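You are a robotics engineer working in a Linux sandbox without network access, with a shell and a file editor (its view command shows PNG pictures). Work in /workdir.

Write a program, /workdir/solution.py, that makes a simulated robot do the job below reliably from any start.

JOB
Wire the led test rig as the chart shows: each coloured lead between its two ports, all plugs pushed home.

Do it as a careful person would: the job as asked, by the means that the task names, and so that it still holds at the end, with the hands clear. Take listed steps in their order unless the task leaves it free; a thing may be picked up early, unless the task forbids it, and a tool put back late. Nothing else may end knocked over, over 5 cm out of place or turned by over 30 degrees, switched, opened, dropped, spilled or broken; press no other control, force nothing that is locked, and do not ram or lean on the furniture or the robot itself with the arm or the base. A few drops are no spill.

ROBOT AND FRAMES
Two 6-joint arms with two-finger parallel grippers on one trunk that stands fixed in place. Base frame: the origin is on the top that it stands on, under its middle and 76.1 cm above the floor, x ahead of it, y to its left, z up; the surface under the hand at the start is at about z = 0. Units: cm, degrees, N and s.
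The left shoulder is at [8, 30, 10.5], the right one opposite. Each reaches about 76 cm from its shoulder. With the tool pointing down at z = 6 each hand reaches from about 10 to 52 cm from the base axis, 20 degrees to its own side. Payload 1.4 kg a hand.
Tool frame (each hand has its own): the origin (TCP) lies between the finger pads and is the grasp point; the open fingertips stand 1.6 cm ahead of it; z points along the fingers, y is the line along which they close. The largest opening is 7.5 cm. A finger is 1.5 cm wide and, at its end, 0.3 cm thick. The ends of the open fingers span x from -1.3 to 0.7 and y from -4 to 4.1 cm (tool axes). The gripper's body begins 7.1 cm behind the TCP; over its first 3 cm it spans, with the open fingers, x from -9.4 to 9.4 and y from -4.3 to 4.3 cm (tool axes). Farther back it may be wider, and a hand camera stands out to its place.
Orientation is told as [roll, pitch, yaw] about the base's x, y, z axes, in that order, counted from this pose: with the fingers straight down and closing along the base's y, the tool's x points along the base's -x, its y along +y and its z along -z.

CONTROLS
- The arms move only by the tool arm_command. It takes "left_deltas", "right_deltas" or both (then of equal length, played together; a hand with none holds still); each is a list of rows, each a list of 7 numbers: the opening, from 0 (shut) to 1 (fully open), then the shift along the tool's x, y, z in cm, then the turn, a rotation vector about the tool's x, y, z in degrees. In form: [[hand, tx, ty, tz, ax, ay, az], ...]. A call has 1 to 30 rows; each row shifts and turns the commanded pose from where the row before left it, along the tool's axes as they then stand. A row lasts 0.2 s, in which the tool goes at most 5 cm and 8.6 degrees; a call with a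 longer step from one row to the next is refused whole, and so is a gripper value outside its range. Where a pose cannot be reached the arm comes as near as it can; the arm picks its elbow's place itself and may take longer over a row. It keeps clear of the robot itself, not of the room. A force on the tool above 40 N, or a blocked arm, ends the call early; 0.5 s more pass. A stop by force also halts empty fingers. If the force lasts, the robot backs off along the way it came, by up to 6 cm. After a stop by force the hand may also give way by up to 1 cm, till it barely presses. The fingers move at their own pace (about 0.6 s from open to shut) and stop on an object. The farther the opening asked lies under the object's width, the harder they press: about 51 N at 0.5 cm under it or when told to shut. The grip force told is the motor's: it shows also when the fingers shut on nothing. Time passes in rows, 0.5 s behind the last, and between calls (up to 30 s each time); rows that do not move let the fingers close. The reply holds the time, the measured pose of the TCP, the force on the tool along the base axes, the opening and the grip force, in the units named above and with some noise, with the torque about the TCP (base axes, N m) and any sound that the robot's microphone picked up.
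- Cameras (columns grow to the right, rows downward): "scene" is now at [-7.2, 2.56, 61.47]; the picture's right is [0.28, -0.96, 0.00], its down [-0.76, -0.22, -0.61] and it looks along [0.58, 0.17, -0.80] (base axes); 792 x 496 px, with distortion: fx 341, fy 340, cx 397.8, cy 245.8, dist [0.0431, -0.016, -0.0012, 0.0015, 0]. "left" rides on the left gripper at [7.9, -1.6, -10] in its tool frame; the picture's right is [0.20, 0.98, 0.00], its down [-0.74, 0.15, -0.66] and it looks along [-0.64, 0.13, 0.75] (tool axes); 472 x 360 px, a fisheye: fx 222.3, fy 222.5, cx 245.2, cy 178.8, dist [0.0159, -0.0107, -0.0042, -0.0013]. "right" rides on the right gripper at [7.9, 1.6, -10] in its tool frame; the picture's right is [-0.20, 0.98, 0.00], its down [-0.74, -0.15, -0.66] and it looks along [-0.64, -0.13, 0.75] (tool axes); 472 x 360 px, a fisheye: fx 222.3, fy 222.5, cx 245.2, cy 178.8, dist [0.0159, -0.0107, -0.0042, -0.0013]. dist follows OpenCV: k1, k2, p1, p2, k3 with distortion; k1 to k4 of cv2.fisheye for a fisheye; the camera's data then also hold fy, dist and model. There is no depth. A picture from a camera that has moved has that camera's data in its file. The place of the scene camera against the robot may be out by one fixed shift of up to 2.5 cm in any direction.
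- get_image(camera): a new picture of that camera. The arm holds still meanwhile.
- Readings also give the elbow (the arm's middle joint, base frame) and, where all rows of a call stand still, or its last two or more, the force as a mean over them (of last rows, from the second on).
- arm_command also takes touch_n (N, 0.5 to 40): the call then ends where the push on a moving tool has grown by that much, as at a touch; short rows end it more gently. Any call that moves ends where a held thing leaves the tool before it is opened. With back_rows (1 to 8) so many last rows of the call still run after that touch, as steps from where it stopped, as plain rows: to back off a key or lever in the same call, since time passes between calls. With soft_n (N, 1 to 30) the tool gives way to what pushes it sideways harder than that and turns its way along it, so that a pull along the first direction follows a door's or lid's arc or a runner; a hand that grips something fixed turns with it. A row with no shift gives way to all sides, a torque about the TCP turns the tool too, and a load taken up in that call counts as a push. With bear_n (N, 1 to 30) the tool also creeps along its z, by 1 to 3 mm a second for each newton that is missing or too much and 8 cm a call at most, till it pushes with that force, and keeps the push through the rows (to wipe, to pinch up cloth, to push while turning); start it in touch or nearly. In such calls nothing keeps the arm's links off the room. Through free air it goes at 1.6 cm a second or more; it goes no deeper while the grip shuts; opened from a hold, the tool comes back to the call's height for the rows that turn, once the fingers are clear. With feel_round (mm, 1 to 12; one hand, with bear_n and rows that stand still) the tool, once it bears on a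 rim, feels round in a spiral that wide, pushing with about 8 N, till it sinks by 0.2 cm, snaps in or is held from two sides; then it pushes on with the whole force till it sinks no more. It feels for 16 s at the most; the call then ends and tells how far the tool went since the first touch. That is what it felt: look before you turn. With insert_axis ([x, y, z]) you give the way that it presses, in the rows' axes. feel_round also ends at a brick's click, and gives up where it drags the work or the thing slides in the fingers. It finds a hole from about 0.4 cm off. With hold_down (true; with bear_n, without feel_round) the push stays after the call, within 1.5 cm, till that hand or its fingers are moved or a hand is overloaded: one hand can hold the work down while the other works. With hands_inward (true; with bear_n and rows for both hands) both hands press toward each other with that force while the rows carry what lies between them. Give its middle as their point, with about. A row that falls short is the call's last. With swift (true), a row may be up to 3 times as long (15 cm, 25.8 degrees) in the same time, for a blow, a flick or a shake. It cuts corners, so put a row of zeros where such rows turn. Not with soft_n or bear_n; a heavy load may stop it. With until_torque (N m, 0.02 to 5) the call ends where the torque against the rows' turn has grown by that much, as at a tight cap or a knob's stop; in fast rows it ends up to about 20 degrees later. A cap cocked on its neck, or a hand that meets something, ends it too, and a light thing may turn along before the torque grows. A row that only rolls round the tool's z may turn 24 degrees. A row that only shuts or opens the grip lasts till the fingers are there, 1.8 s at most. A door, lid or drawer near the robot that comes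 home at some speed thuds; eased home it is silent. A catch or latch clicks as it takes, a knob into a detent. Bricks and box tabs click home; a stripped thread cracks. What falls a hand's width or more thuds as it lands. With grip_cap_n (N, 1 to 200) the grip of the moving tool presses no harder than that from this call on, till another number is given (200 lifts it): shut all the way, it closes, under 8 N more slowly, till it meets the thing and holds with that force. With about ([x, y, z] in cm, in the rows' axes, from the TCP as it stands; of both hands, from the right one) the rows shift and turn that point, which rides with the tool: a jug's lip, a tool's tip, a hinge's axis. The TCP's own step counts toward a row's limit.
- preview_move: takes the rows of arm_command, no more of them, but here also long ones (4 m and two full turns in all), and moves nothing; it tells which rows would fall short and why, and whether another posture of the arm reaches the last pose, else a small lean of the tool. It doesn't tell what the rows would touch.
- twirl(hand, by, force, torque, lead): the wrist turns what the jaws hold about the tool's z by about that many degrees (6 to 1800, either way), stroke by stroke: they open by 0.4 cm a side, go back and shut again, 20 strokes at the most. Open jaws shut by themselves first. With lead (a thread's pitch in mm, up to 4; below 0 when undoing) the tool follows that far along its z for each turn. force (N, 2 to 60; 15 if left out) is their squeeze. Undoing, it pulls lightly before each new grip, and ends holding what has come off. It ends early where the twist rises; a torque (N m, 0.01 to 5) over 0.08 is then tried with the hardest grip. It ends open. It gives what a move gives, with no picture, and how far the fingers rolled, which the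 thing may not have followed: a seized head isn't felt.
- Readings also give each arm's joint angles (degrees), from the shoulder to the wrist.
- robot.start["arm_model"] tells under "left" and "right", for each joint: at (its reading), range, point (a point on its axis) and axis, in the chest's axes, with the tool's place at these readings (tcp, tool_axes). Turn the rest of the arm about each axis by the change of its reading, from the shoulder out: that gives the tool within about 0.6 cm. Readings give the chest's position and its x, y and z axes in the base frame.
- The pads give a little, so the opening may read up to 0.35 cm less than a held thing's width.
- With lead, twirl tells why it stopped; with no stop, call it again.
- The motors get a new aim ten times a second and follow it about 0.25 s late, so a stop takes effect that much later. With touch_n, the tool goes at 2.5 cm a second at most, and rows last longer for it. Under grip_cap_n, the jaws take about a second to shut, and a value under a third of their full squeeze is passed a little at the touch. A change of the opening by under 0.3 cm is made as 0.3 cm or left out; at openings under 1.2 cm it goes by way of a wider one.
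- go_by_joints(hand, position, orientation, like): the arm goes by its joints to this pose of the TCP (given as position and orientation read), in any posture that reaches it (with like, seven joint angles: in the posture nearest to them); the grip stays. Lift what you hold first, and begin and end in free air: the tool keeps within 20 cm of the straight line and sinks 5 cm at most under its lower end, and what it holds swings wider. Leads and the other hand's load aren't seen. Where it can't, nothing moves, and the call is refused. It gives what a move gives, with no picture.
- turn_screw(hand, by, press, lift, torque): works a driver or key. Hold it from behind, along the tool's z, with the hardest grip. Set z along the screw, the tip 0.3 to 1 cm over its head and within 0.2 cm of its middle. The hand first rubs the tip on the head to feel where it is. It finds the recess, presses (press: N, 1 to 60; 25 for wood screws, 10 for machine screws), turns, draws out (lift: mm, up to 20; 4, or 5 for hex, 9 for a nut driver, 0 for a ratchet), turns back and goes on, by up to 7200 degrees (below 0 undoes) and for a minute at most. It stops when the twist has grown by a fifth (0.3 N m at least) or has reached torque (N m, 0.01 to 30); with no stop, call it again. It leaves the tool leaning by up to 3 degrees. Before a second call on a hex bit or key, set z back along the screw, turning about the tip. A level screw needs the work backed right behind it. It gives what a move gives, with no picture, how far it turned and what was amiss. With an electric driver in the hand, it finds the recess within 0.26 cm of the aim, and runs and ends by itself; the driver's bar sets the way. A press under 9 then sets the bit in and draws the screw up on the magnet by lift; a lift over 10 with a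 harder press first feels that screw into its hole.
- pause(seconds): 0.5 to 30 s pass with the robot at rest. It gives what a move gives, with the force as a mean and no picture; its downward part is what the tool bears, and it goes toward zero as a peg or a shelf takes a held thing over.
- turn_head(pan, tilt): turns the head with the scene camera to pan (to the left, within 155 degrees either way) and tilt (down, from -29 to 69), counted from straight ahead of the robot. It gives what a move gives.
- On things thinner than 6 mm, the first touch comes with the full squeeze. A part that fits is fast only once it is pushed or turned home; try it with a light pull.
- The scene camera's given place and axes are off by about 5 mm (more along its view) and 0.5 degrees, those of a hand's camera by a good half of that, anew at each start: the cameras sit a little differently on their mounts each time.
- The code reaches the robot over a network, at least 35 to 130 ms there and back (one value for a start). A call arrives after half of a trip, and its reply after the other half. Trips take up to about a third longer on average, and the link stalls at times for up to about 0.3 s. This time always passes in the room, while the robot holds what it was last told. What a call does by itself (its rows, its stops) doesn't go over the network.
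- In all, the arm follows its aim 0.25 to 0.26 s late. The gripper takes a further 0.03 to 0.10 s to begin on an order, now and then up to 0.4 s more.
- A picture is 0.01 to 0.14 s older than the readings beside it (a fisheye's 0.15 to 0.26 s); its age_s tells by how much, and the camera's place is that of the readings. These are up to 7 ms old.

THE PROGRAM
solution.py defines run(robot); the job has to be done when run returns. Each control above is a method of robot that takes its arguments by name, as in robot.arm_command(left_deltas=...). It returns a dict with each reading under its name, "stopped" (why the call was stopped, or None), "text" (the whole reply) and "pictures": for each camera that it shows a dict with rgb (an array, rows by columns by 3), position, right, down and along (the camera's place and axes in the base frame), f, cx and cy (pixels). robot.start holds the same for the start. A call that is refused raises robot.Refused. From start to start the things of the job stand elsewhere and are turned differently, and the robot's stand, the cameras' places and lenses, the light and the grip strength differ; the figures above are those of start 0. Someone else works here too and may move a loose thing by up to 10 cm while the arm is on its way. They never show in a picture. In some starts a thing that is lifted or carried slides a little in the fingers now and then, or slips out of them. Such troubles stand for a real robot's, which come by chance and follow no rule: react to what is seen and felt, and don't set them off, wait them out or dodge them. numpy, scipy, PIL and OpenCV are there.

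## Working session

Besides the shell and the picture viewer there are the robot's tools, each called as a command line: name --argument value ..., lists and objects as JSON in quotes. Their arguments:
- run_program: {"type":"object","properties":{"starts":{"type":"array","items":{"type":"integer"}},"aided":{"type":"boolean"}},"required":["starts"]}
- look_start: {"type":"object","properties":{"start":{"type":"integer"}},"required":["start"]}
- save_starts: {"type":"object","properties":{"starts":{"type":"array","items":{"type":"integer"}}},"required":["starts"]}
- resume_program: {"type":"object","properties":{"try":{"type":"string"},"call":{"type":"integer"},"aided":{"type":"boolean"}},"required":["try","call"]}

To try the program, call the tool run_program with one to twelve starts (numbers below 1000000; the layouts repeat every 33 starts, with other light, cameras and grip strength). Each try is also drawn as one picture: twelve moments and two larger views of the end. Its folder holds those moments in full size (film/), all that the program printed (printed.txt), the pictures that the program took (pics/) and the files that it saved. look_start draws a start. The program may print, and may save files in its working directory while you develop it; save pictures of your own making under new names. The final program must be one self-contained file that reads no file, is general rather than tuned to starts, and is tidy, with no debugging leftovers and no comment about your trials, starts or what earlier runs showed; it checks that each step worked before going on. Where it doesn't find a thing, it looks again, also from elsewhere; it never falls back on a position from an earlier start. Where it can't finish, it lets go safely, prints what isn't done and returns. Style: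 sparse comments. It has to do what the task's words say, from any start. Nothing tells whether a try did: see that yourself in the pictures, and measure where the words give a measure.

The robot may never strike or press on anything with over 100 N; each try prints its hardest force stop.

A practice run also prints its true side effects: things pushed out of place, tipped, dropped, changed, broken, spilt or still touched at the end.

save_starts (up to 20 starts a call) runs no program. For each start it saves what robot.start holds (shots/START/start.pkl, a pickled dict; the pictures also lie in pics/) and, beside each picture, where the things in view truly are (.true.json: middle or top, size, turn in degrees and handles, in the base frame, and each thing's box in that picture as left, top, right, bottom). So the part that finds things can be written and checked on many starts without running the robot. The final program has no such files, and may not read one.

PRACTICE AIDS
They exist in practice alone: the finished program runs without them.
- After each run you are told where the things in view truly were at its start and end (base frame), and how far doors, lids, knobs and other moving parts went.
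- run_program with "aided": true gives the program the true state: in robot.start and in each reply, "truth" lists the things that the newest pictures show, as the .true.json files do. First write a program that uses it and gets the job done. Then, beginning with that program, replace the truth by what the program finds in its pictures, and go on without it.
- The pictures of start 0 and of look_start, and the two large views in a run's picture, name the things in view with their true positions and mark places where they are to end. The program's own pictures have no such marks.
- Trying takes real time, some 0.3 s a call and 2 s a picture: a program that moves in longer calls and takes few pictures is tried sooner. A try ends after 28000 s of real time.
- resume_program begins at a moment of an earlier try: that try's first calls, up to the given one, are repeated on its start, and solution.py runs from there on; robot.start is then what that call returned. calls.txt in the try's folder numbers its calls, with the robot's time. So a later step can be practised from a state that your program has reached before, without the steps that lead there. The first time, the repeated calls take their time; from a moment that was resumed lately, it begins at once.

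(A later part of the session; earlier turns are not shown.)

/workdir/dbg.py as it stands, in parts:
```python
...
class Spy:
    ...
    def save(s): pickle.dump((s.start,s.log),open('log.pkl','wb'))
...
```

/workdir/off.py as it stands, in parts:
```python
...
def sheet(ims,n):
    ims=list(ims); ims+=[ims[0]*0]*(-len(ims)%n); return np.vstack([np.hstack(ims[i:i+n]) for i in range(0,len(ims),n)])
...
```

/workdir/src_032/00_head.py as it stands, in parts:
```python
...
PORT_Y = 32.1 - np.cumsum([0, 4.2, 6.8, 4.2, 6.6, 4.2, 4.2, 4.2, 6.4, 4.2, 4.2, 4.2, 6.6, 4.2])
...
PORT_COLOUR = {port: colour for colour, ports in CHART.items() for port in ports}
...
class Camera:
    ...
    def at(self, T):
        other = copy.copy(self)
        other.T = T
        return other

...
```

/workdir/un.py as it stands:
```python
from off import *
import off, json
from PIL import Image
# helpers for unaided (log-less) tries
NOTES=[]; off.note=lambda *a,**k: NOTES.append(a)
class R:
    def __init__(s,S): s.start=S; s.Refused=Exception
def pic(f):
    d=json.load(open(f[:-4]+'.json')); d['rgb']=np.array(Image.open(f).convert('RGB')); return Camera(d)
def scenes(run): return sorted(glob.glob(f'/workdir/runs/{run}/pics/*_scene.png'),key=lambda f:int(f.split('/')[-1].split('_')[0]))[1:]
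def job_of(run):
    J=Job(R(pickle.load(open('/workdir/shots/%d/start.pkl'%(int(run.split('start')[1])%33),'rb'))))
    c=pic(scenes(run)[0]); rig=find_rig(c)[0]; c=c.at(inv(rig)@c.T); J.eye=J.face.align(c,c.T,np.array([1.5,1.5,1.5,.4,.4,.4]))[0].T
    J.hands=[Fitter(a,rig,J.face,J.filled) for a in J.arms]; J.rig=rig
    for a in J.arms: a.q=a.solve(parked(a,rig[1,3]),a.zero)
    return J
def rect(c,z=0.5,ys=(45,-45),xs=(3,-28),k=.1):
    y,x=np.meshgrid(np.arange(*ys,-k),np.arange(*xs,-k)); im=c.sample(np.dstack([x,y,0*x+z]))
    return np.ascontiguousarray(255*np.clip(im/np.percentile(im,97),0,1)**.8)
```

```bash
cd /workdir && ls runs/033_start6000 runs/033_start6000/film; for r in runs/033_start60*; do echo $r; cat $r/printed.txt | tail -5; done; cat solution.py | sed -n 1,120p
```

```text
runs/033_start6000:
calls.txt
film
film.png
pics
printed.txt
solution.py

runs/033_start6000/film:
00_0s.png
01_37s.png
02_83s.png
03_157s.png
04_229s.png
05_333s.png
06_448s.png
07_528s.png
08_638s.png
09_763s.png
10_886s.png
11_938s.png
runs/033_start6000
All plugs are home.
runs/033_start6001
All plugs are home.
runs/033_start6002
All plugs are home.
runs/033_start6003
All plugs are home.
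runs/033_start6004
All plugs are home.
runs/033_start6005
All plugs are home.
runs/033_start6006
All plugs are home.
runs/033_start6007
All plugs are home.
runs/033_start6008
All plugs are home.
runs/033_start6009
All plugs are home.
runs/033_start6010
All plugs are home.
runs/033_start6011
All plugs are home.
"""Wires the LED test rig: every lead between the two ports that the chart gives for its colour.

Lengths are in cm and angles in degrees. The rig frame has its origin on the table, under the middle
of the row of ports; x points into the boxes, y to the left and z up.
"""
import collections
import copy
import functools
import itertools

import cv2
import numpy as np
from scipy.spatial.distance import cdist
from scipy.spatial.transform import Rotation

CHART = {"black": (1, 5), "red": (0, 2), "orange": (3, 4), "yellow": (6, 9), "blue": (7, 10), "green": (8, 12), "purple": (11, 13)}
PORT_Y = 32.1 - np.cumsum([0, 4.2, 6.8, 4.2, 6.6, 4.2, 4.2, 4.2, 6.4, 4.2, 4.2, 4.2, 6.6, 4.2])
PORT_Z = 4.0
PORTS = np.c_[0 * PORT_Y, PORT_Y, 0 * PORT_Y + PORT_Z]
PORT_COLOUR = {port: colour for colour, ports in CHART.items() for port in ports}
PORT_RED = np.array([1, 0, 1, 0, 1, 0, 1, 0, 1, 1, 0, 0, 1, 0], bool)
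RING = 0.8
BOX_SIDES = np.array([(34.7, 25.3), (23.7, 14.3), (12.7, -4.7), (-6.3, -23.7), (-25.3, -34.7)])
BOX_HEIGHT = 10.0
BENCH_SIDE = 52.0
HUES = {"red": (-2, 16), "orange": (26, 15), "yellow": (52, 15), "green": (135, 50), "blue": (215, 25), "purple": (272, 28)}
BODY, FRONT, BACK, TIP = 0.64, 1.5, -1.15, 3.0
CABLE, STEP = 29.5, 0.7
TILT = 40
DOWN = np.diag([-1.0, 1.0, -1.0])


def frame(position, rotation=np.eye(3)):
    T = np.eye(4)
    T[:3, :3], T[:3, 3] = rotation, position
    return T


def turn(vector):
    return Rotation.from_rotvec(vector, degrees=True).as_matrix()


def turn_of(rotation):
    return Rotation.from_matrix(rotation).as_rotvec(degrees=True)


def tool_frame(position, tilt, heading=0.0):
    """The fingers point down, tilted forward by tilt, with the camera behind them."""
    return frame(position, turn([0, 0, heading]) @ turn([0, -tilt, 0]) @ DOWN)


def inv(T):
    return np.linalg.inv(T)


def apply(T, points):
    return np.asarray(points, float) @ T[:3, :3].T + T[:3, 3]


def nudged(T, step):
    """T shifted by step[:3] and turned about its own origin by step[3:], in the outer axes."""
    return frame(T[:3, 3] + step[:3], turn(step[3:]) @ T[:3, :3])


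def gap(A, B):
    """The step that takes frame A to frame B."""
    return np.r_[B[:3, 3] - A[:3, 3], turn_of(B[:3, :3] @ A[:3, :3].T)]


def unit(v):
    return v / np.linalg.norm(v, axis=-1, keepdims=True)


def upright(columns):
    u, _, vt = np.linalg.svd(np.array(columns, float).T)
    return u @ vt


def blur(image, sigma):
    return cv2.GaussianBlur(image, (0, 0), sigma)


class Camera:
    """A picture with its lens and its pose T."""

    def __init__(self, picture):
        self.rgb = np.asarray(picture["rgb"], np.float32)
        self.T = frame(picture["position"], upright([picture[k] for k in ("right", "down", "along")]))
        self.f = np.array([picture["f"], picture["fy"]])
        self.c = np.array([picture["cx"], picture["cy"]])
        self.k = np.array(picture["dist"], float)
        self.fisheye = picture["model"] == "fisheye"

    def at(self, T):
        other = copy.copy(self)
        other.T = T
        return other

    def pixels(self, points):
        q, k = (np.asarray(points, float) - self.T[:3, 3]) @ self.T[:3, :3], self.k
        if self.fisheye:
            r = np.hypot(q[..., 0], q[..., 1]) + 1e-9
            a = np.minimum(np.arctan2(r, q[..., 2]), 1.4)
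            s = a * a
            flat = q[..., :2] * (a * (1 + s * (k[0] + s * (k[1] + s * (k[2] + s * k[3])))) / r)[..., None]
        else:
            x, y = q[..., 0] / q[..., 2], q[..., 1] / q[..., 2]
            s = np.minimum(x * x + y * y, 3.0)
            g = 1 + s * (k[0] + s * (k[1] + s * k[4]))
            flat = np.stack([x * g + 2 * k[2] * x * y + k[3] * (s + 2 * x * x),
                             y * g + k[2] * (s + 2 * y * y) + 2 * k[3] * x * y], -1)
        return flat * self.f + self.c

    def read(self, pixels, image=None):
        """The picture, or another image of its size, at these pixels."""
        p = np.asarray(pixels, np.float32)
        grid = p if p.ndim == 3 else p.reshape(1, -1, 2)
        out = cv2.remap(self.rgb if image is None else image, grid[..., 0], grid[..., 1], cv2.INTER_LINEAR)
        return out.reshape(p.shape[:-1] + out.shape[2:])
```

View /workdir/runs/033_start6000/film.png

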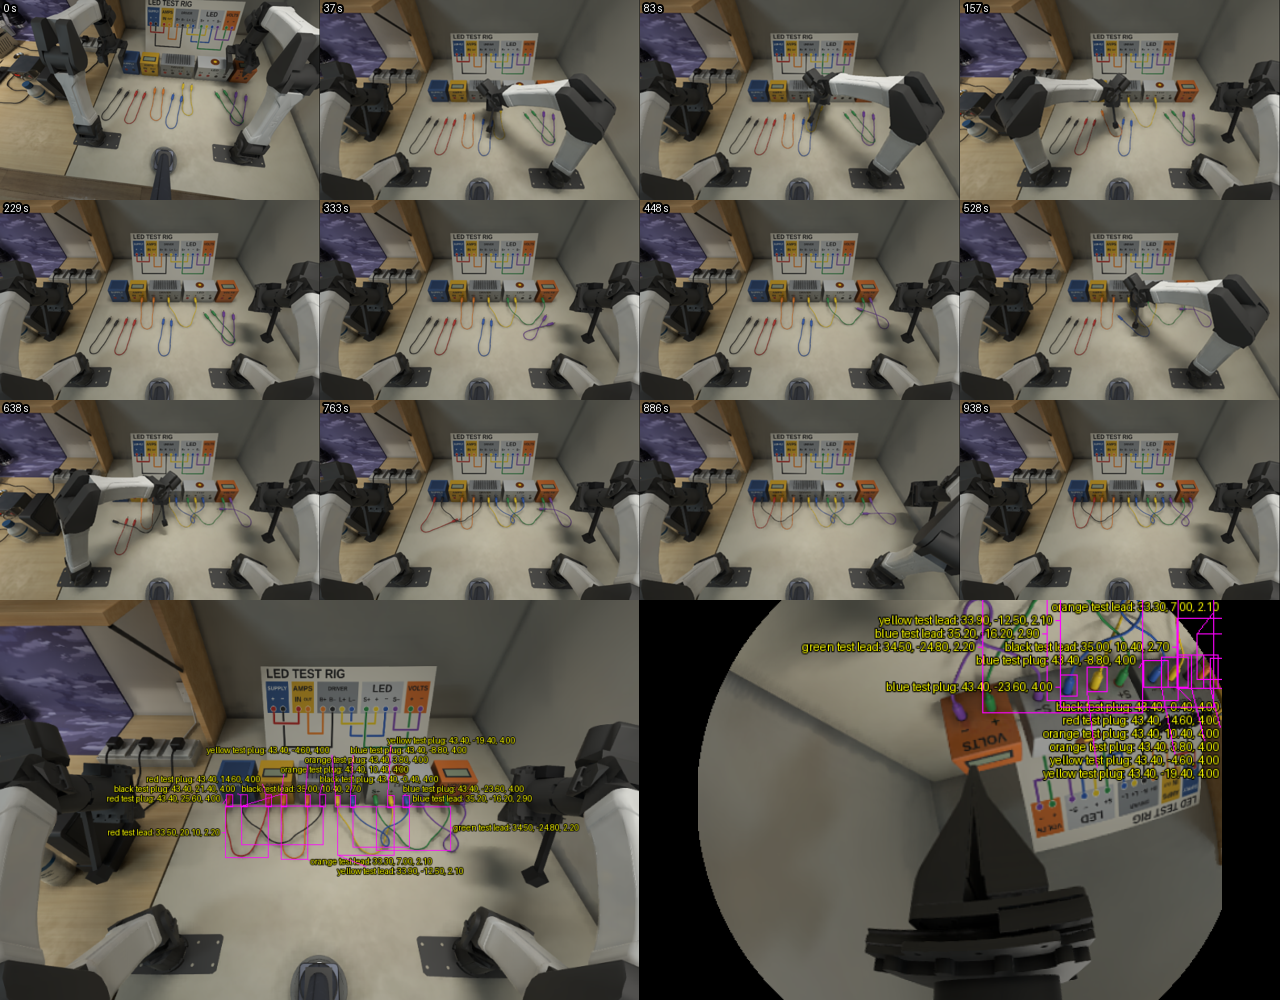

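```bash
cd /workdir && cat > ue.py <<'E'
from un import *
ims=[]
for run in sorted(glob.glob('/workdir/runs/%s_start*'%sys.argv[1])):
    run=run.split('/')[-1]; J=job_of(run); f=scenes(run)[-1]
    c=pic(f).at(J.eye)
    im=rect(c,z=4.0,ys=(-3,-39),xs=(5,-15),k=.075)
    for p in (8,12,11,13):
        cv2.putText(im,PORT_COLOUR[p][0],(int((-3-PORT_Y[p])/.075)-5,14),0,.6,(255,255,255),2)
    cv2.putText(im,run[-4:]+' '+f.split('/')[-1][:-10],(3,255),0,.5,(0,0,255),1); ims.append(im)
save('b',sheet(ims,3))
E
python3 ue.py 033; ls -t runs/033_start6000/pics | head; tail -30 runs/033_start6000/calls.txt | cut -c1-150
```

```text
000_left.json
000_left.png
000_right.json
000_right.png
000_scene.json
000_scene.png
007_scene.json
007_scene.png
009_left.json
009_left.png
639 897.2 s arm_command
640 898.4 s arm_command
641 899.7 s arm_command
642 901.8 s arm_command
643 904.1 s arm_command
644 905.1 s arm_command
645 905.1 s get_image
646 906.8 s arm_command
647 917.3 s arm_command
648 917.4 s get_image
649 919.3 s arm_command
650 919.3 s get_image
651 920.9 s arm_command
652 921.9 s arm_command
653 921.9 s get_image
654 923.6 s arm_command
655 924.6 s arm_command
656 924.6 s get_image
657 926.2 s arm_command
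658 927.2 s arm_command
659 928.2 s arm_command
660 929.1 s arm_command
661 930.3 s arm_command
662 931.5 s arm_command
663 932.6 s arm_command
664 933.6 s arm_command
665 935.5 s arm_command
666 937.3 s arm_command
667 938.1 s go_by_joints
668 938.1 s get_image
```

View /workdir/v/b.png

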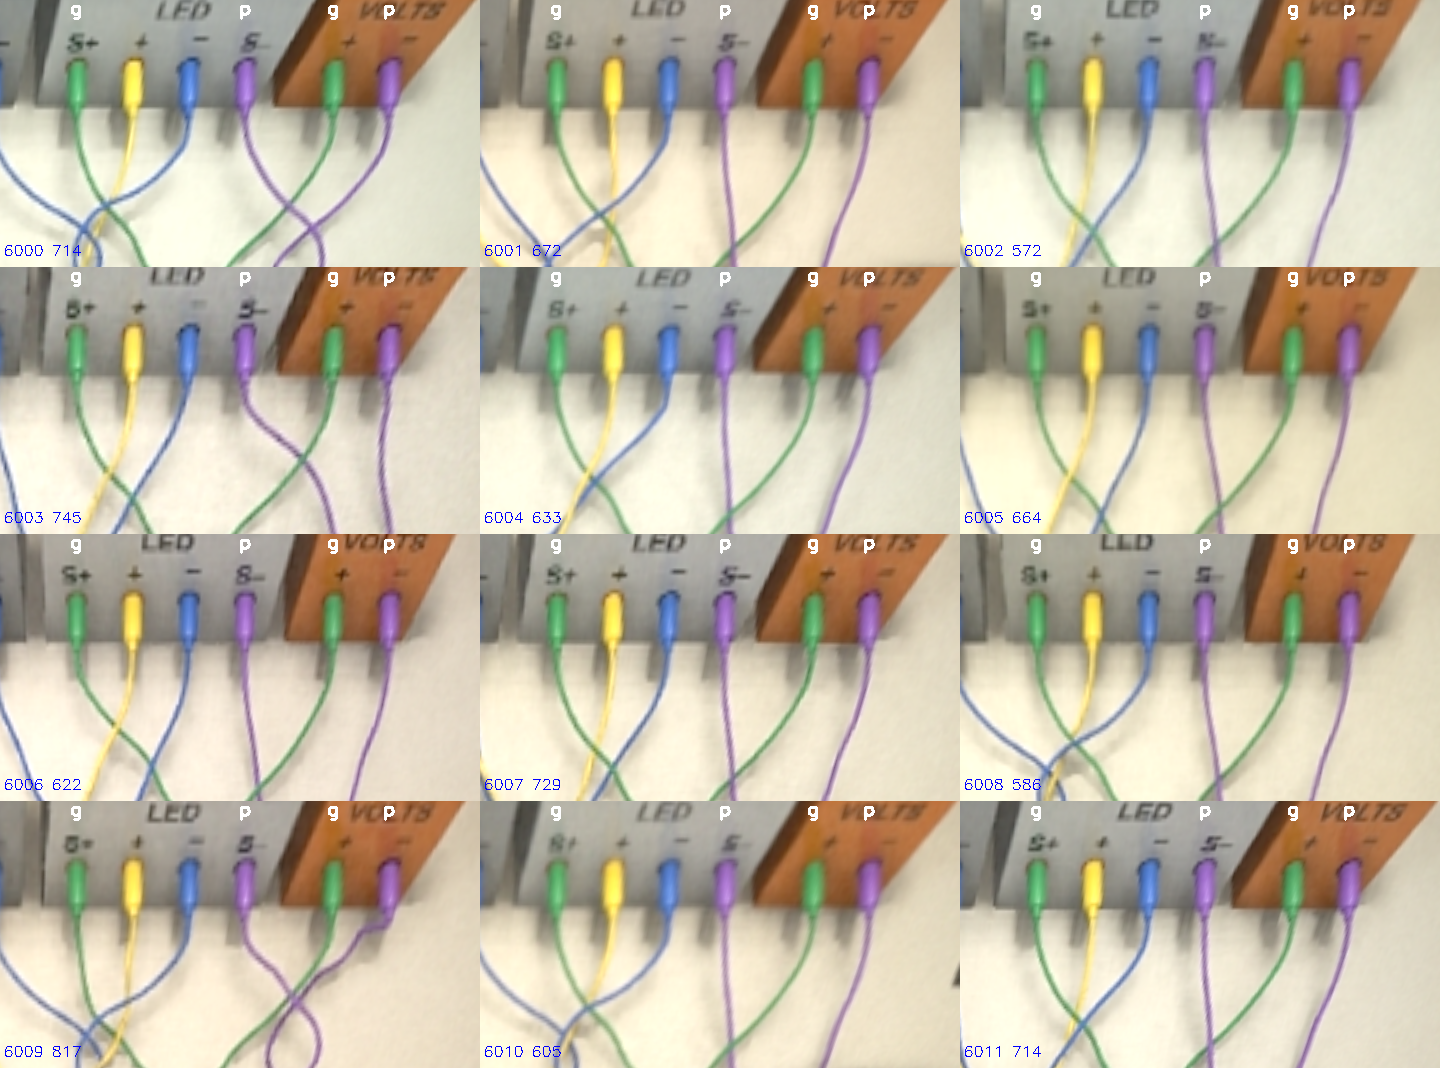

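```bash
cd /workdir && sed -n 120,560p solution.py
```

```text
    def sample(self, points, image=None):
        return self.read(self.pixels(points), image)


class Link:
    """Passes calls on to the robot and keeps what its microphone has heard."""

    def __init__(self, robot):
        self.robot, self.start, self.Refused, self.sounds = robot, robot.start, robot.Refused, []

    def __getattr__(self, name):
        def call(**arguments):
            reply = getattr(self.robot, name)(**arguments)
            self.sounds += [sound for sound in ("snap", "pop") if sound in str(reply.get("heard"))]
            return reply
        return call


class Arm:
    """One arm, steered in joint space so that each joint's friction can be made up for."""

    JOINTS = [0, 1, 3, 4, 5, 6]
    FRICTION = np.array([0.35, 0.9, 0.85, 1.0, 0.7, 0.6])
    STIFFNESS = np.array([80, 80, 80, 10, 10, 10])
    JITTER = 0.15

    def __init__(self, robot, side):
        self.robot, self.side = robot, side
        self.sign = 1 if side == "left" else -1
        model, chest = robot.start["arm_model"][side], np.array(robot.start["chest position"])
        self.zero, self.limits, points, axes = (np.array(model[k])[self.JOINTS] for k in ("at", "range", "point", "axis"))
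        self.points, self.axes = points + chest, unit(axes)
        self.home = frame(model["tcp"] + chest, upright(model["tool_axes"]))
        self.lag, self.load = np.array([-self.FRICTION, self.FRICTION]), np.zeros(6)
        self.take(robot.start)
        self.aim = self.q.copy()
        self.mount = inv(self.pose) @ Camera(robot.start["pictures"][side]).T
        self.opening = 0.0 if self.squeeze > 5 else min(self.width, 7.5)
        self.stopped = self.adrift = False

    def take(self, reply):
        rotation = Rotation.from_euler("xyz", reply[self.side + "_orientation"], degrees=True).as_matrix()
        self.q = self.solve(frame(reply[self.side + "_position"], rotation @ DOWN),
                            np.array(reply[self.side + "_joint angles"])[self.JOINTS])
        self.width, self.squeeze = reply[self.side + "_grip_width"], reply[self.side + "_grasp_force"]
        self.force = np.array(reply[self.side + "_ft_force"])

    def chain(self, q):
        """The tool's frame, and the axis and the place of each joint."""
        R, t, axes, points = np.eye(3), np.zeros(3), [], []
        for axis, point, r in zip(self.axes, self.points, turn(self.axes * (q - self.zero)[:, None])):
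            axes.append(R @ axis)
            points.append(R @ point + t)
            t, R = t + R @ (point - r @ point), R @ r
        return frame(t, R) @ self.home, np.array(axes), np.array(points)

    def forward(self, q):
        """The tool's frame and its Jacobian, in cm and degrees per degree."""
        T, axes, points = self.chain(q)
        return T, np.vstack([np.radians(np.cross(axes, T[:3, 3] - points)).T, axes.T])

    def solve(self, T, seed):
        q = np.array(seed, float)
        for _ in range(40):
            now, J = self.forward(q)
            error = gap(now, T)
            if np.abs(error).max() < 1e-3:
                break
            step = np.linalg.solve(J.T @ J + 1e-5 * np.eye(6), J.T @ error)
            q += step * min(1, 20 / np.abs(step).max())
        return q

    def room(self, q, middle):
        """How far the arm stays inside the bench, whose middle is at this y and which has a wall on its right."""
        T, _, (_, _, elbow, *wrist) = self.chain(q)
        return BENCH_SIDE + min(1.2 * elbow[1] - 0.2 * wrist[0][1] - middle - 5.5, -abs((T @ self.mount)[1, 3] - middle) - 4,
                                *(-abs(point[1] - middle) - 6.5 for point in wrist))

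    def margin(self, T, middle):
        """How many degrees the joints have left at this pose; below zero it is out of reach.

        The hand's camera has to stay clear of the arm's own foot and of the head's post."""
        q = self.solve(T, self.zero)
        reached, _, (foot, *_) = self.chain(q)
        camera = (T @ self.mount)[:3, 3]
        ahead, aside = camera[:2] - foot[:2]
        apart, low = np.hypot(ahead, aside), camera[2] < 14.5
        cramped = apart < (9.5 if low else 6.5) or (low and ahead < 7.7 and abs(aside) < 14.5)
        cramped |= np.hypot(*camera[:2]) < 10.3 - 0.42 * camera[2]
        if cramped or self.room(q, middle) < 0 or np.abs(gap(reached, T)).max() > 0.05:
            return -90.0
        return min((q - self.limits[:, 0]).min(), (self.limits[:, 1] - q).min())

    @property
    def pose(self):
        return self.forward(self.q)[0]

    def rows(self, aims):
        """The rows that lead through these aims, and the aim after each row."""
        rows, path, last = [], [self.aim], self.forward(self.aim)[0]
        for aim in np.clip(aims, self.limits[:, 0] + 0.5, self.limits[:, 1] - 0.5):
            step = gap(last, self.forward(aim)[0])
            parts = int(max(np.linalg.norm(step[:3]) / 4.6, np.linalg.norm(step[3:]) / 8.0)) + 1
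            for q in np.linspace(path[-1], aim, parts + 1)[1:]:
                T = self.forward(q)[0]
                step, last = inv(last) @ T, T
                rows.append([float(v) for v in (self.opening / 7.5, *step[:3, 3], *turn_of(step[:3, :3]))])
                path.append(q)
        return rows, path[1:]

    def play(self, aims, **guard):
        rows, path = self.rows(aims)
        for first in range(0, len(rows), 30):
            reply = self.robot.arm_command(**{self.side + "_deltas": rows[first:first + 30]}, **guard)
            self.take(reply)
            self.stopped = bool(reply["stopped"]) or "out of reach" in reply["text"]
            self.aim = self.q.copy() if self.stopped else path[first:first + 30][-1]
            self.adrift |= self.stopped
            if self.stopped:
                break

    def lead(self, direction):
        """How far the aim has to lie from each joint for it to move in this direction, or to rest."""
        return self.load + self.lag.mean(0) + np.clip(direction, -1, 1) * (self.lag[1] - self.lag[0]) / 2

    def learn(self, direction):
        for j in np.flatnonzero(np.abs(direction) >= 1):
            way = int(direction[j] > 0)
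            bounds = np.sort(np.sign(direction[j]) * (self.FRICTION[j] + np.array([-0.7, 0.9])))
            surprise = np.clip(self.aim[j] - self.load[j] - self.q[j], *bounds) - self.lag[way, j]
            self.lag[way, j] += 0.5 * surprise
            if self.load.any():
                self.lag[1 - way, j] += 0.5 * surprise

    def strain(self, point, force):
        """How far the aim has to lie from each joint for this point of the tool to press with this force."""
        T, J = self.forward(self.q)
        torque = np.degrees(J[:3].T @ force) + J[3:].T @ np.cross(T[:3, :3] @ point, force)
        return np.degrees(torque / 100 / self.STIFFNESS)

    def line(self, poses, pace):
        """Joint angles along straight lines through the poses, pace cm a row."""
        path, last = [self.q], self.pose
        for T in poses:
            step = gap(last, T)
            n = int(max(np.linalg.norm(step[:3]) / pace, np.linalg.norm(step[3:]) / 6.0)) + 1
            for i in range(1, n + 1):
                path.append(self.solve(nudged(last, step * i / n), path[-1]))
            last = T

    def aims(self, poses, pace):
        path = self.line(poses, pace)
        way, aims = np.zeros(6), []
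        for step, q in zip(np.diff(path, axis=0), path[1:]):
            way = np.clip(way + step / 0.15, -1, 1)
            aims.append(q + self.lead(way))
        return aims

    def move(self, *poses, pace=3.5, **guard):
        aims = self.aims(poses, pace)
        self.play(aims + aims[-1:], **guard)

    def travel(self, T, middle):
        """Goes through free air, by a way farther ahead where the elbow would swing out to the wall."""
        way = [nudged(self.pose, gap(self.pose, T) * share) for share in (0.15, 0.4, 0.6, 0.85)]
        tight = min(self.room(self.solve(pose, self.zero), middle) for pose in way) < 0
        self.move(*[frame([max(34 - pose[0, 3], 0), 0, 0]) @ pose for pose in way if tight], T)

    def trim(self, target, point, scale):
        """One small correction toward the target, by those joints that gain more than they jitter.

        point is what matters, in the tool's frame; scale holds the errors that count alike."""
        now, J = self.forward(self.q)
        lever = now[:3, :3] @ point
        J = np.vstack([J[:3] + np.radians(np.cross(J[3:].T, lever)).T, J[3:]]) / scale[:, None]
        error = gap(now @ frame(point), target @ frame(point)) / scale
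        best = (error @ error, np.zeros(6))
        for used in itertools.product([0, 1], repeat=6):
            A = J * used
            step = np.linalg.solve(A.T @ A + 0.05 * np.eye(6), A.T @ error)
            cost = np.sum((error - A @ step) ** 2) + 0.05 * step @ step + 0.5 * self.JITTER ** 2 * np.sum(A * A)
            if cost < best[0] or not best[1].any():
                best = (cost, step)
        way = np.sign(best[1].round(3))
        self.play([self.q + best[1] + self.lead(way)] * 2)
        self.learn(way)

    def miss(self, target, point, scale):
        return np.abs(gap(self.pose @ frame(point), target @ frame(point)) / scale).max()

    def settle(self, target, point, scale, tries=4):
        for _ in range(tries):
            if self.miss(target, point, scale) < 1:
                break
            self.trim(target, point, scale)

    def sync(self):
        """Makes the robot's commanded pose known again; a stop leaves it adrift."""
        T = self.forward(self.aim)[0]
        rpy = Rotation.from_matrix(T[:3, :3] @ DOWN).as_euler("xyz", degrees=True)
        self.take(self.robot.go_by_joints(hand=self.side, position=T[:3, 3].tolist(), orientation=rpy.tolist()))
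        self.adrift = False

    def grip(self, opening, squeeze=200):
        self.opening = opening
        self.play([self.aim] * 2, grip_cap_n=squeeze)

    def glide(self, aim, rows):
        self.play(np.linspace(self.aim, aim, rows + 1)[1:])

    def ease(self):
        self.load = np.zeros(6)
        self.glide(self.q, 3)


def ring_maps(image):
    """How much each place of a picture with 0.2 cm cells looks like a black ring, and like a red one."""
    light = np.log(image + 8)
    spots = blur(light, 2) - blur(light, 5)
    dark, red = np.clip(-spots[..., 1], -0.3, 0.3), np.clip(spots[..., 0] - spots[..., 1], -0.25, 0.25)
    return dark - np.abs(red), dark + 2 * red


def find_rig(camera):
    """The rig's frame from the scene picture, by the pattern of its ports, and how clear that was."""
    cell = 0.2
    x, y = np.meshgrid(np.arange(30, 60, cell), np.arange(-55, 55, cell), indexing="ij")
    maps = ring_maps(camera.sample(np.dstack([x, y, 0 * x + PORT_Z])))
    best = (-np.inf, None)
    for yaw in np.arange(-12, 12.1, 0.5):
        score = 0
        for offset, is_red in zip(np.outer(PORT_Y, turn([0, 0, yaw])[:2, 1]) / cell, PORT_RED):
            shift = np.float32([[1, 0, offset[1]], [0, 1, offset[0]]])
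            score = score + cv2.warpAffine(maps[int(is_red)], shift, x.shape[::-1],
                                           flags=cv2.WARP_INVERSE_MAP | cv2.INTER_LINEAR)
        i = np.unravel_index(score.argmax(), score.shape)
        if score[i] > best[0]:
            best = (score[i], frame([x[i], y[i], 0], turn([0, 0, yaw])))
    return best[1], best[0]




def slide(eye, points):
    """How points of the face shift in y and z, per cm and degree that the camera is nudged."""
    ray = points - eye
    v = np.stack([np.broadcast_to(e, ray.shape) for e in np.eye(3)] + [np.radians(np.cross(e, ray)) for e in np.eye(3)], -1)
    return v[..., 1:, :] - (ray[..., 1:] / ray[..., :1])[..., None] * v[..., :1, :]


def search_ports(camera, spread):
    """A rough pose of a hand camera, from the row of red and black rings alone."""
    cell, rng = 0.2, np.random.default_rng(0)
    y, z = np.meshgrid(np.arange(-45, 45, cell), np.arange(-6, 14, cell))
    for scale in (1, 0.3):
        maps = ring_maps(camera.sample(np.dstack([0 * y, y, z])))
        seen = np.flatnonzero(np.abs(PORT_Y - camera.T[1, 3]) < -1.1 * camera.T[0, 3])
        shift = slide(camera.T[:3, 3], PORTS)
        steps = rng.normal(size=(150000, 6)) * scale
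        for jitter in (0.2, 0.1, 0.05, 0.02):
            score = -0.02 * np.sum(steps ** 2, 1)
            for i in seen:
                u, v = np.rint((PORTS[i, 1:] - steps * spread @ shift[i].T - [y[0, 0], z[0, 0]]) / cell).astype(int).T
                score += maps[int(PORT_RED[i])][v.clip(0, y.shape[0] - 1), u.clip(0, y.shape[1] - 1)]
            best = steps[np.argsort(-score)[:200]]
            steps = np.vstack([best, np.repeat(best, 100, 0) + rng.normal(size=(20000, 6)) * jitter * scale])
        camera = camera.at(nudged(camera.T, best[0] * spread))
    return camera


def match(patch, window):
    """The patch's offset from the window's middle in rows and columns, and the share of the contrast that it explains."""
    fit = spread = 0
    for want, have in zip(cv2.split(patch), cv2.split(window - window.mean((0, 1)))):
        want = want - want.mean()
        sums, squares = (cv2.matchTemplate(image, np.ones_like(want), cv2.TM_CCORR) for image in (have, have * have))
        fit = fit + cv2.matchTemplate(have, want, cv2.TM_CCORR) ** 2 / (np.sum(want * want) + 1)
        spread = spread + squares - sums ** 2 / want.size
    share = fit / (spread + 4 * patch.size)
    peak = np.unravel_index(share.argmax(), share.shape)
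    offset = np.zeros(2)
    for axis, (line, i) in enumerate(zip((share[:, peak[1]], share[peak[0]]), peak)):
        if 0 < i < len(line) - 1:
            offset[axis] = i - len(line) // 2 + (line[i - 1] - line[i + 1]) / (2 * (line[i - 1] - 2 * line[i] + line[i + 1]) - 1e-9)
        elif len(line) > 1:
            return offset, 0.0
    return offset, share[peak]


class Face:
    """The front of the boxes as a flat picture, against which a hand camera finds its own pose.

    A mark is a patch of it: y, z, half its width and height, and whether it tells y and z."""

    CELL = 0.1
    Y, Z = np.arange(39, -39, -CELL), np.arange(12.5, -3.5, -CELL)

    def __init__(self):
        y, z = np.meshgrid(self.Y, self.Z)
        self.points = np.dstack([0 * y, y, z])
        ring = RING - np.hypot(np.abs(y[..., None] - PORT_Y).min(-1), z - PORT_Z)
        box = np.max([np.minimum(left - y, y - right) for left, right in BOX_SIDES], 0)
        shape = sum(np.clip(d / self.CELL + 0.5, 0, 1) for d in (ring, box))
        self.picture = blur(np.float32(np.dstack([100 * shape] * 3)), 0.8)
        self.rings = [(y, PORT_Z, 1.1, 1.1, 1, 1) for y in PORT_Y]
        self.marks = [(y, z, 0.4, 0.8, 1, 0) for y in BOX_SIDES.ravel() for z in (1.4, 3.1, 4.8, 6.5, 8.2)]

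    def learn(self, cameras):
        """Takes each stretch of the face, with its lettering, from the picture that sees it most squarely."""
        shares = np.array([np.exp(-np.abs(self.Y - c.T[1, 3]) / 0.7) for c in cameras])
        self.picture = blur(np.float32(sum(c.sample(self.points) * s[:, None] for c, s in zip(cameras, shares / shares.sum(0)))), 0.7)
        self.marks = [(y, PORT_Z + 2.1, 1.6, 1.0, 1, 1) for y in PORT_Y] + [(y, 0.1, 1.2, 0.4, 0, 1) for y in PORT_Y]
        self.marks += [(y + d, PORT_Z + 4.5, 1.2, 0.8, 1, 1) for y in BOX_SIDES.mean(1) for d in (-2, 0, 2)]

    def offsets(self, camera, reach, hidden):
        """Each mark that is seen: its place, how far off it shows in y and z, and how sure that is."""
        seen, eye, found = blur(camera.sample(self.points), 0.7), camera.T[:3, 3], []
        for y, z, wide, high, tells_y, tells_z in [m for i, m in enumerate(self.rings) if i not in hidden] + self.marks:
            ray = np.array([0, y, z]) - eye
            blurred = np.linalg.norm(ray) / unit(ray)[0] / camera.f[0]
            if unit(ray)[0] > 0.45:
                sizes = np.array([self.Y[0] - y, self.Z[0] - z, wide, high, reach * tells_y, reach * tells_z])
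                u, v, w, h, a, b = np.rint(sizes / self.CELL).astype(int)
                patch = self.picture[v - h:v + h + 1, u - w:u + w + 1]
                offset, share = match(patch, seen[v - h - b:v + h + b + 1, u - w - a:u + w + a + 1])
                if share > 0.6:
                    doubt = (blurred * (0.15 + 1.0 * (1 - share)) + 0.005) * (1 if tells_y and tells_z else 3)
                    found.append([0, y, z, *(-offset[::-1] * self.CELL), tells_y / doubt, tells_z / doubt])
        return np.split(np.reshape(found, (-1, 7)), [3, 5], 1)

    def align(self, camera, prior, spread, hidden=(), reaches=(1.5, 0.5, 0.3)):
        """The camera where its picture fits the face, and how many marks agree."""
        for reach in reaches:
            points, offsets, sureness = self.offsets(camera, reach, hidden)
            A, step = slide(camera.T[:3, 3], points), np.zeros(6)
            for slack in reach * 0.6 ** np.arange(12):
                misses = offsets + A @ step
                weights = sureness ** 2 / (1 + (slack * sureness) ** 2)
                weights /= (1 + np.sum(weights * misses ** 2, 1, keepdims=True) / 9) ** 2
                H = np.einsum("nia,ni,nib->ab", A, weights, A) + np.diag(spread ** -2.0)
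                step = np.linalg.solve(H, gap(camera.T, prior) / spread ** 2 - np.einsum("nia,ni->a", A, weights * offsets))
            camera = camera.at(nudged(camera.T, step))
        return camera, int(np.sum((np.abs(misses * sureness).max(1) < 3) & (sureness.min(1) > 0)))


def plug_axis(plugs):
    """A plug, or a piece of its cable, is told as x, y, z of its middle, its heading and its rise."""
    heading, rise = np.radians(plugs[..., 3]), np.radians(plugs[..., 4])
    return np.stack([np.cos(heading) * np.cos(rise), np.sin(heading) * np.cos(rise), np.sin(rise)], -1)


def plug_frame(plug):
    return frame(plug[:3], turn([0, 0, plug[3]]) @ turn([0, -plug[4], 0]))


def along_plug(plugs, distances):
    return plugs[:, None, :3] + np.array(distances)[:, None] * plug_axis(plugs)[:, None]


def flat(plug):
    return np.array([plug[0], plug[1], BODY, plug[3], 0])


def seated(port):
    return np.array([-FRONT, PORT_Y[port], PORT_Z, 0, 0])


def outline(eye, plugs):
    """Points round the outline of each plug's body as seen from the eye, and the outward directions there."""
    centre, axis = plugs[:, None, :3], plug_axis(plugs)[:, None]
    toward = eye - centre
    toward = toward - np.sum(toward * axis, -1, keepdims=True) * axis
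    distance = np.linalg.norm(toward, axis=-1, keepdims=True)
    edge = np.arccos(np.minimum(BODY / distance, 0.95))
    front, rear, side = np.linspace(-0.75, 0.75, 6), np.array([-0.8, -0.6, -0.4, 0.4, 0.6, 0.8]), np.repeat([-1, 1], 5)
    angle = np.concatenate([edge * side[:, None], edge * front[:, None], np.pi + (np.pi - edge) * rear[:, None]], 1)
    along = np.r_[np.tile(np.linspace(BACK + 0.2, FRONT - 0.2, 5), 2), FRONT + 0 * front, BACK + 0 * rear][:, None]
    radial = np.cos(angle) * toward / distance + np.sin(angle) * np.cross(axis, toward / distance)
    points = centre + along * axis + BODY * radial
    tangent = np.where((np.arange(len(along)) < len(side))[:, None], axis, np.cross(axis, radial))
    outward = unit(np.cross(tangent, points - eye))
    return points, outward * np.sign(np.sum(outward * (points - centre), -1, keepdims=True))


def climb(score, starts, spread, rounds=7):
    """The best place near the starts, by ever finer random steps."""
    rng = np.random.default_rng(0)
    best = np.atleast_2d(starts)
    for n in range(rounds):
        tried = np.vstack([best, best[rng.integers(len(best), size=500)] + rng.normal(size=(500, len(spread))) * spread * 0.62 ** n])
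        scores = score(tried, n)
        best = tried[np.argsort(-scores)[:12]]
    return best.mean(0), scores.max()


class View:
    """A placed picture with, for each pixel, how much it looks like each lead and like the bare table."""

    def __init__(self, camera):
        self.camera, self.eye = camera, camera.T[:3, 3]
        x, y = np.meshgrid(np.arange(-25, -1, 0.5), np.arange(-36, 36, 0.5))
        table = camera.sample(np.dstack([x, y, 0 * x])).reshape(-1, 3)
        white = np.median(table[table.min(1) >= 0.7 * np.percentile(table.min(1), 99)], 0) + 1
        hue, saturation, value = cv2.split(cv2.cvtColor(blur(camera.rgb, 0.6) / white, cv2.COLOR_RGB2HSV))
        vivid = saturation * value / (value + 0.05)
        self.bare = np.clip((0.4 - saturation) / 0.15, 0, 1) * np.clip((value - 0.35) / 0.2, 0, 1)
        self.like = {colour: np.clip(vivid / 0.6, 0, 1.2) * np.exp(-(((hue - middle + 180) % 360 - 180) / width) ** 4)
                     for colour, (middle, width) in HUES.items()}
        self.like["black"] = np.clip(np.log(0.8 / (value + 0.02)) / 1.5, 0, 1.3) * np.clip((0.6 - vivid) / 0.25, 0, 1)

    def shows(self, colour, points):
        return self.camera.sample(points, self.like[colour])

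    def in_port(self, port):
        return self.shows(PORT_COLOUR[port], along_plug(seated(port)[None], [-0.8, -0.3, 0.2])).mean()

    def rear(self, port):
        """The rear end of a plug in this port as a flat picture, a row for each mm outward."""
        x, y = np.meshgrid(np.arange(-1.1, -4.45, -0.1), np.linspace(-0.8, 0.8, 17), indexing="ij")
        return 255 * self.shows(PORT_COLOUR[port], PORTS[port] + np.dstack([x, y, 0 * x]))

    def contrast(self, colour, plugs, reach):
        """How clearly the colour falls off across each point of the plugs' outlines."""
        points, outward = outline(self.eye, plugs)
        step = outward * np.linalg.norm(points - self.eye, axis=-1, keepdims=True) * reach / self.camera.f[0]
        return self.shows(colour, points - step) - self.shows(colour, points + step)

    def ridge(self, colour, pieces):
        """How clearly a cable shows at each of these pieces."""
        points = along_plug(pieces, [-STEP / 3, STEP / 3]) * [1, 1, 0] + [0, 0, 0.25]
        across = 0.7 * np.cross(plug_axis(pieces), [0, 0, 1])[:, None]
        middle, left, right = (self.shows(colour, points + side * across).mean(1) for side in (0, 1, -1))
        return middle - (left + right) / 2

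    def fit_plug(self, colour, guess, doubt):
        """The plug on the table near the guess whose outline fits best, and how well; doubt is along and across it."""
        def plugs(steps):
            moved = guess + np.c_[steps[:, :3] @ turn([0, 0, guess[3]]).T, steps[:, 3:]]
            moved[:, 2] = BODY + FRONT * np.abs(plug_axis(moved)[:, 2])
```

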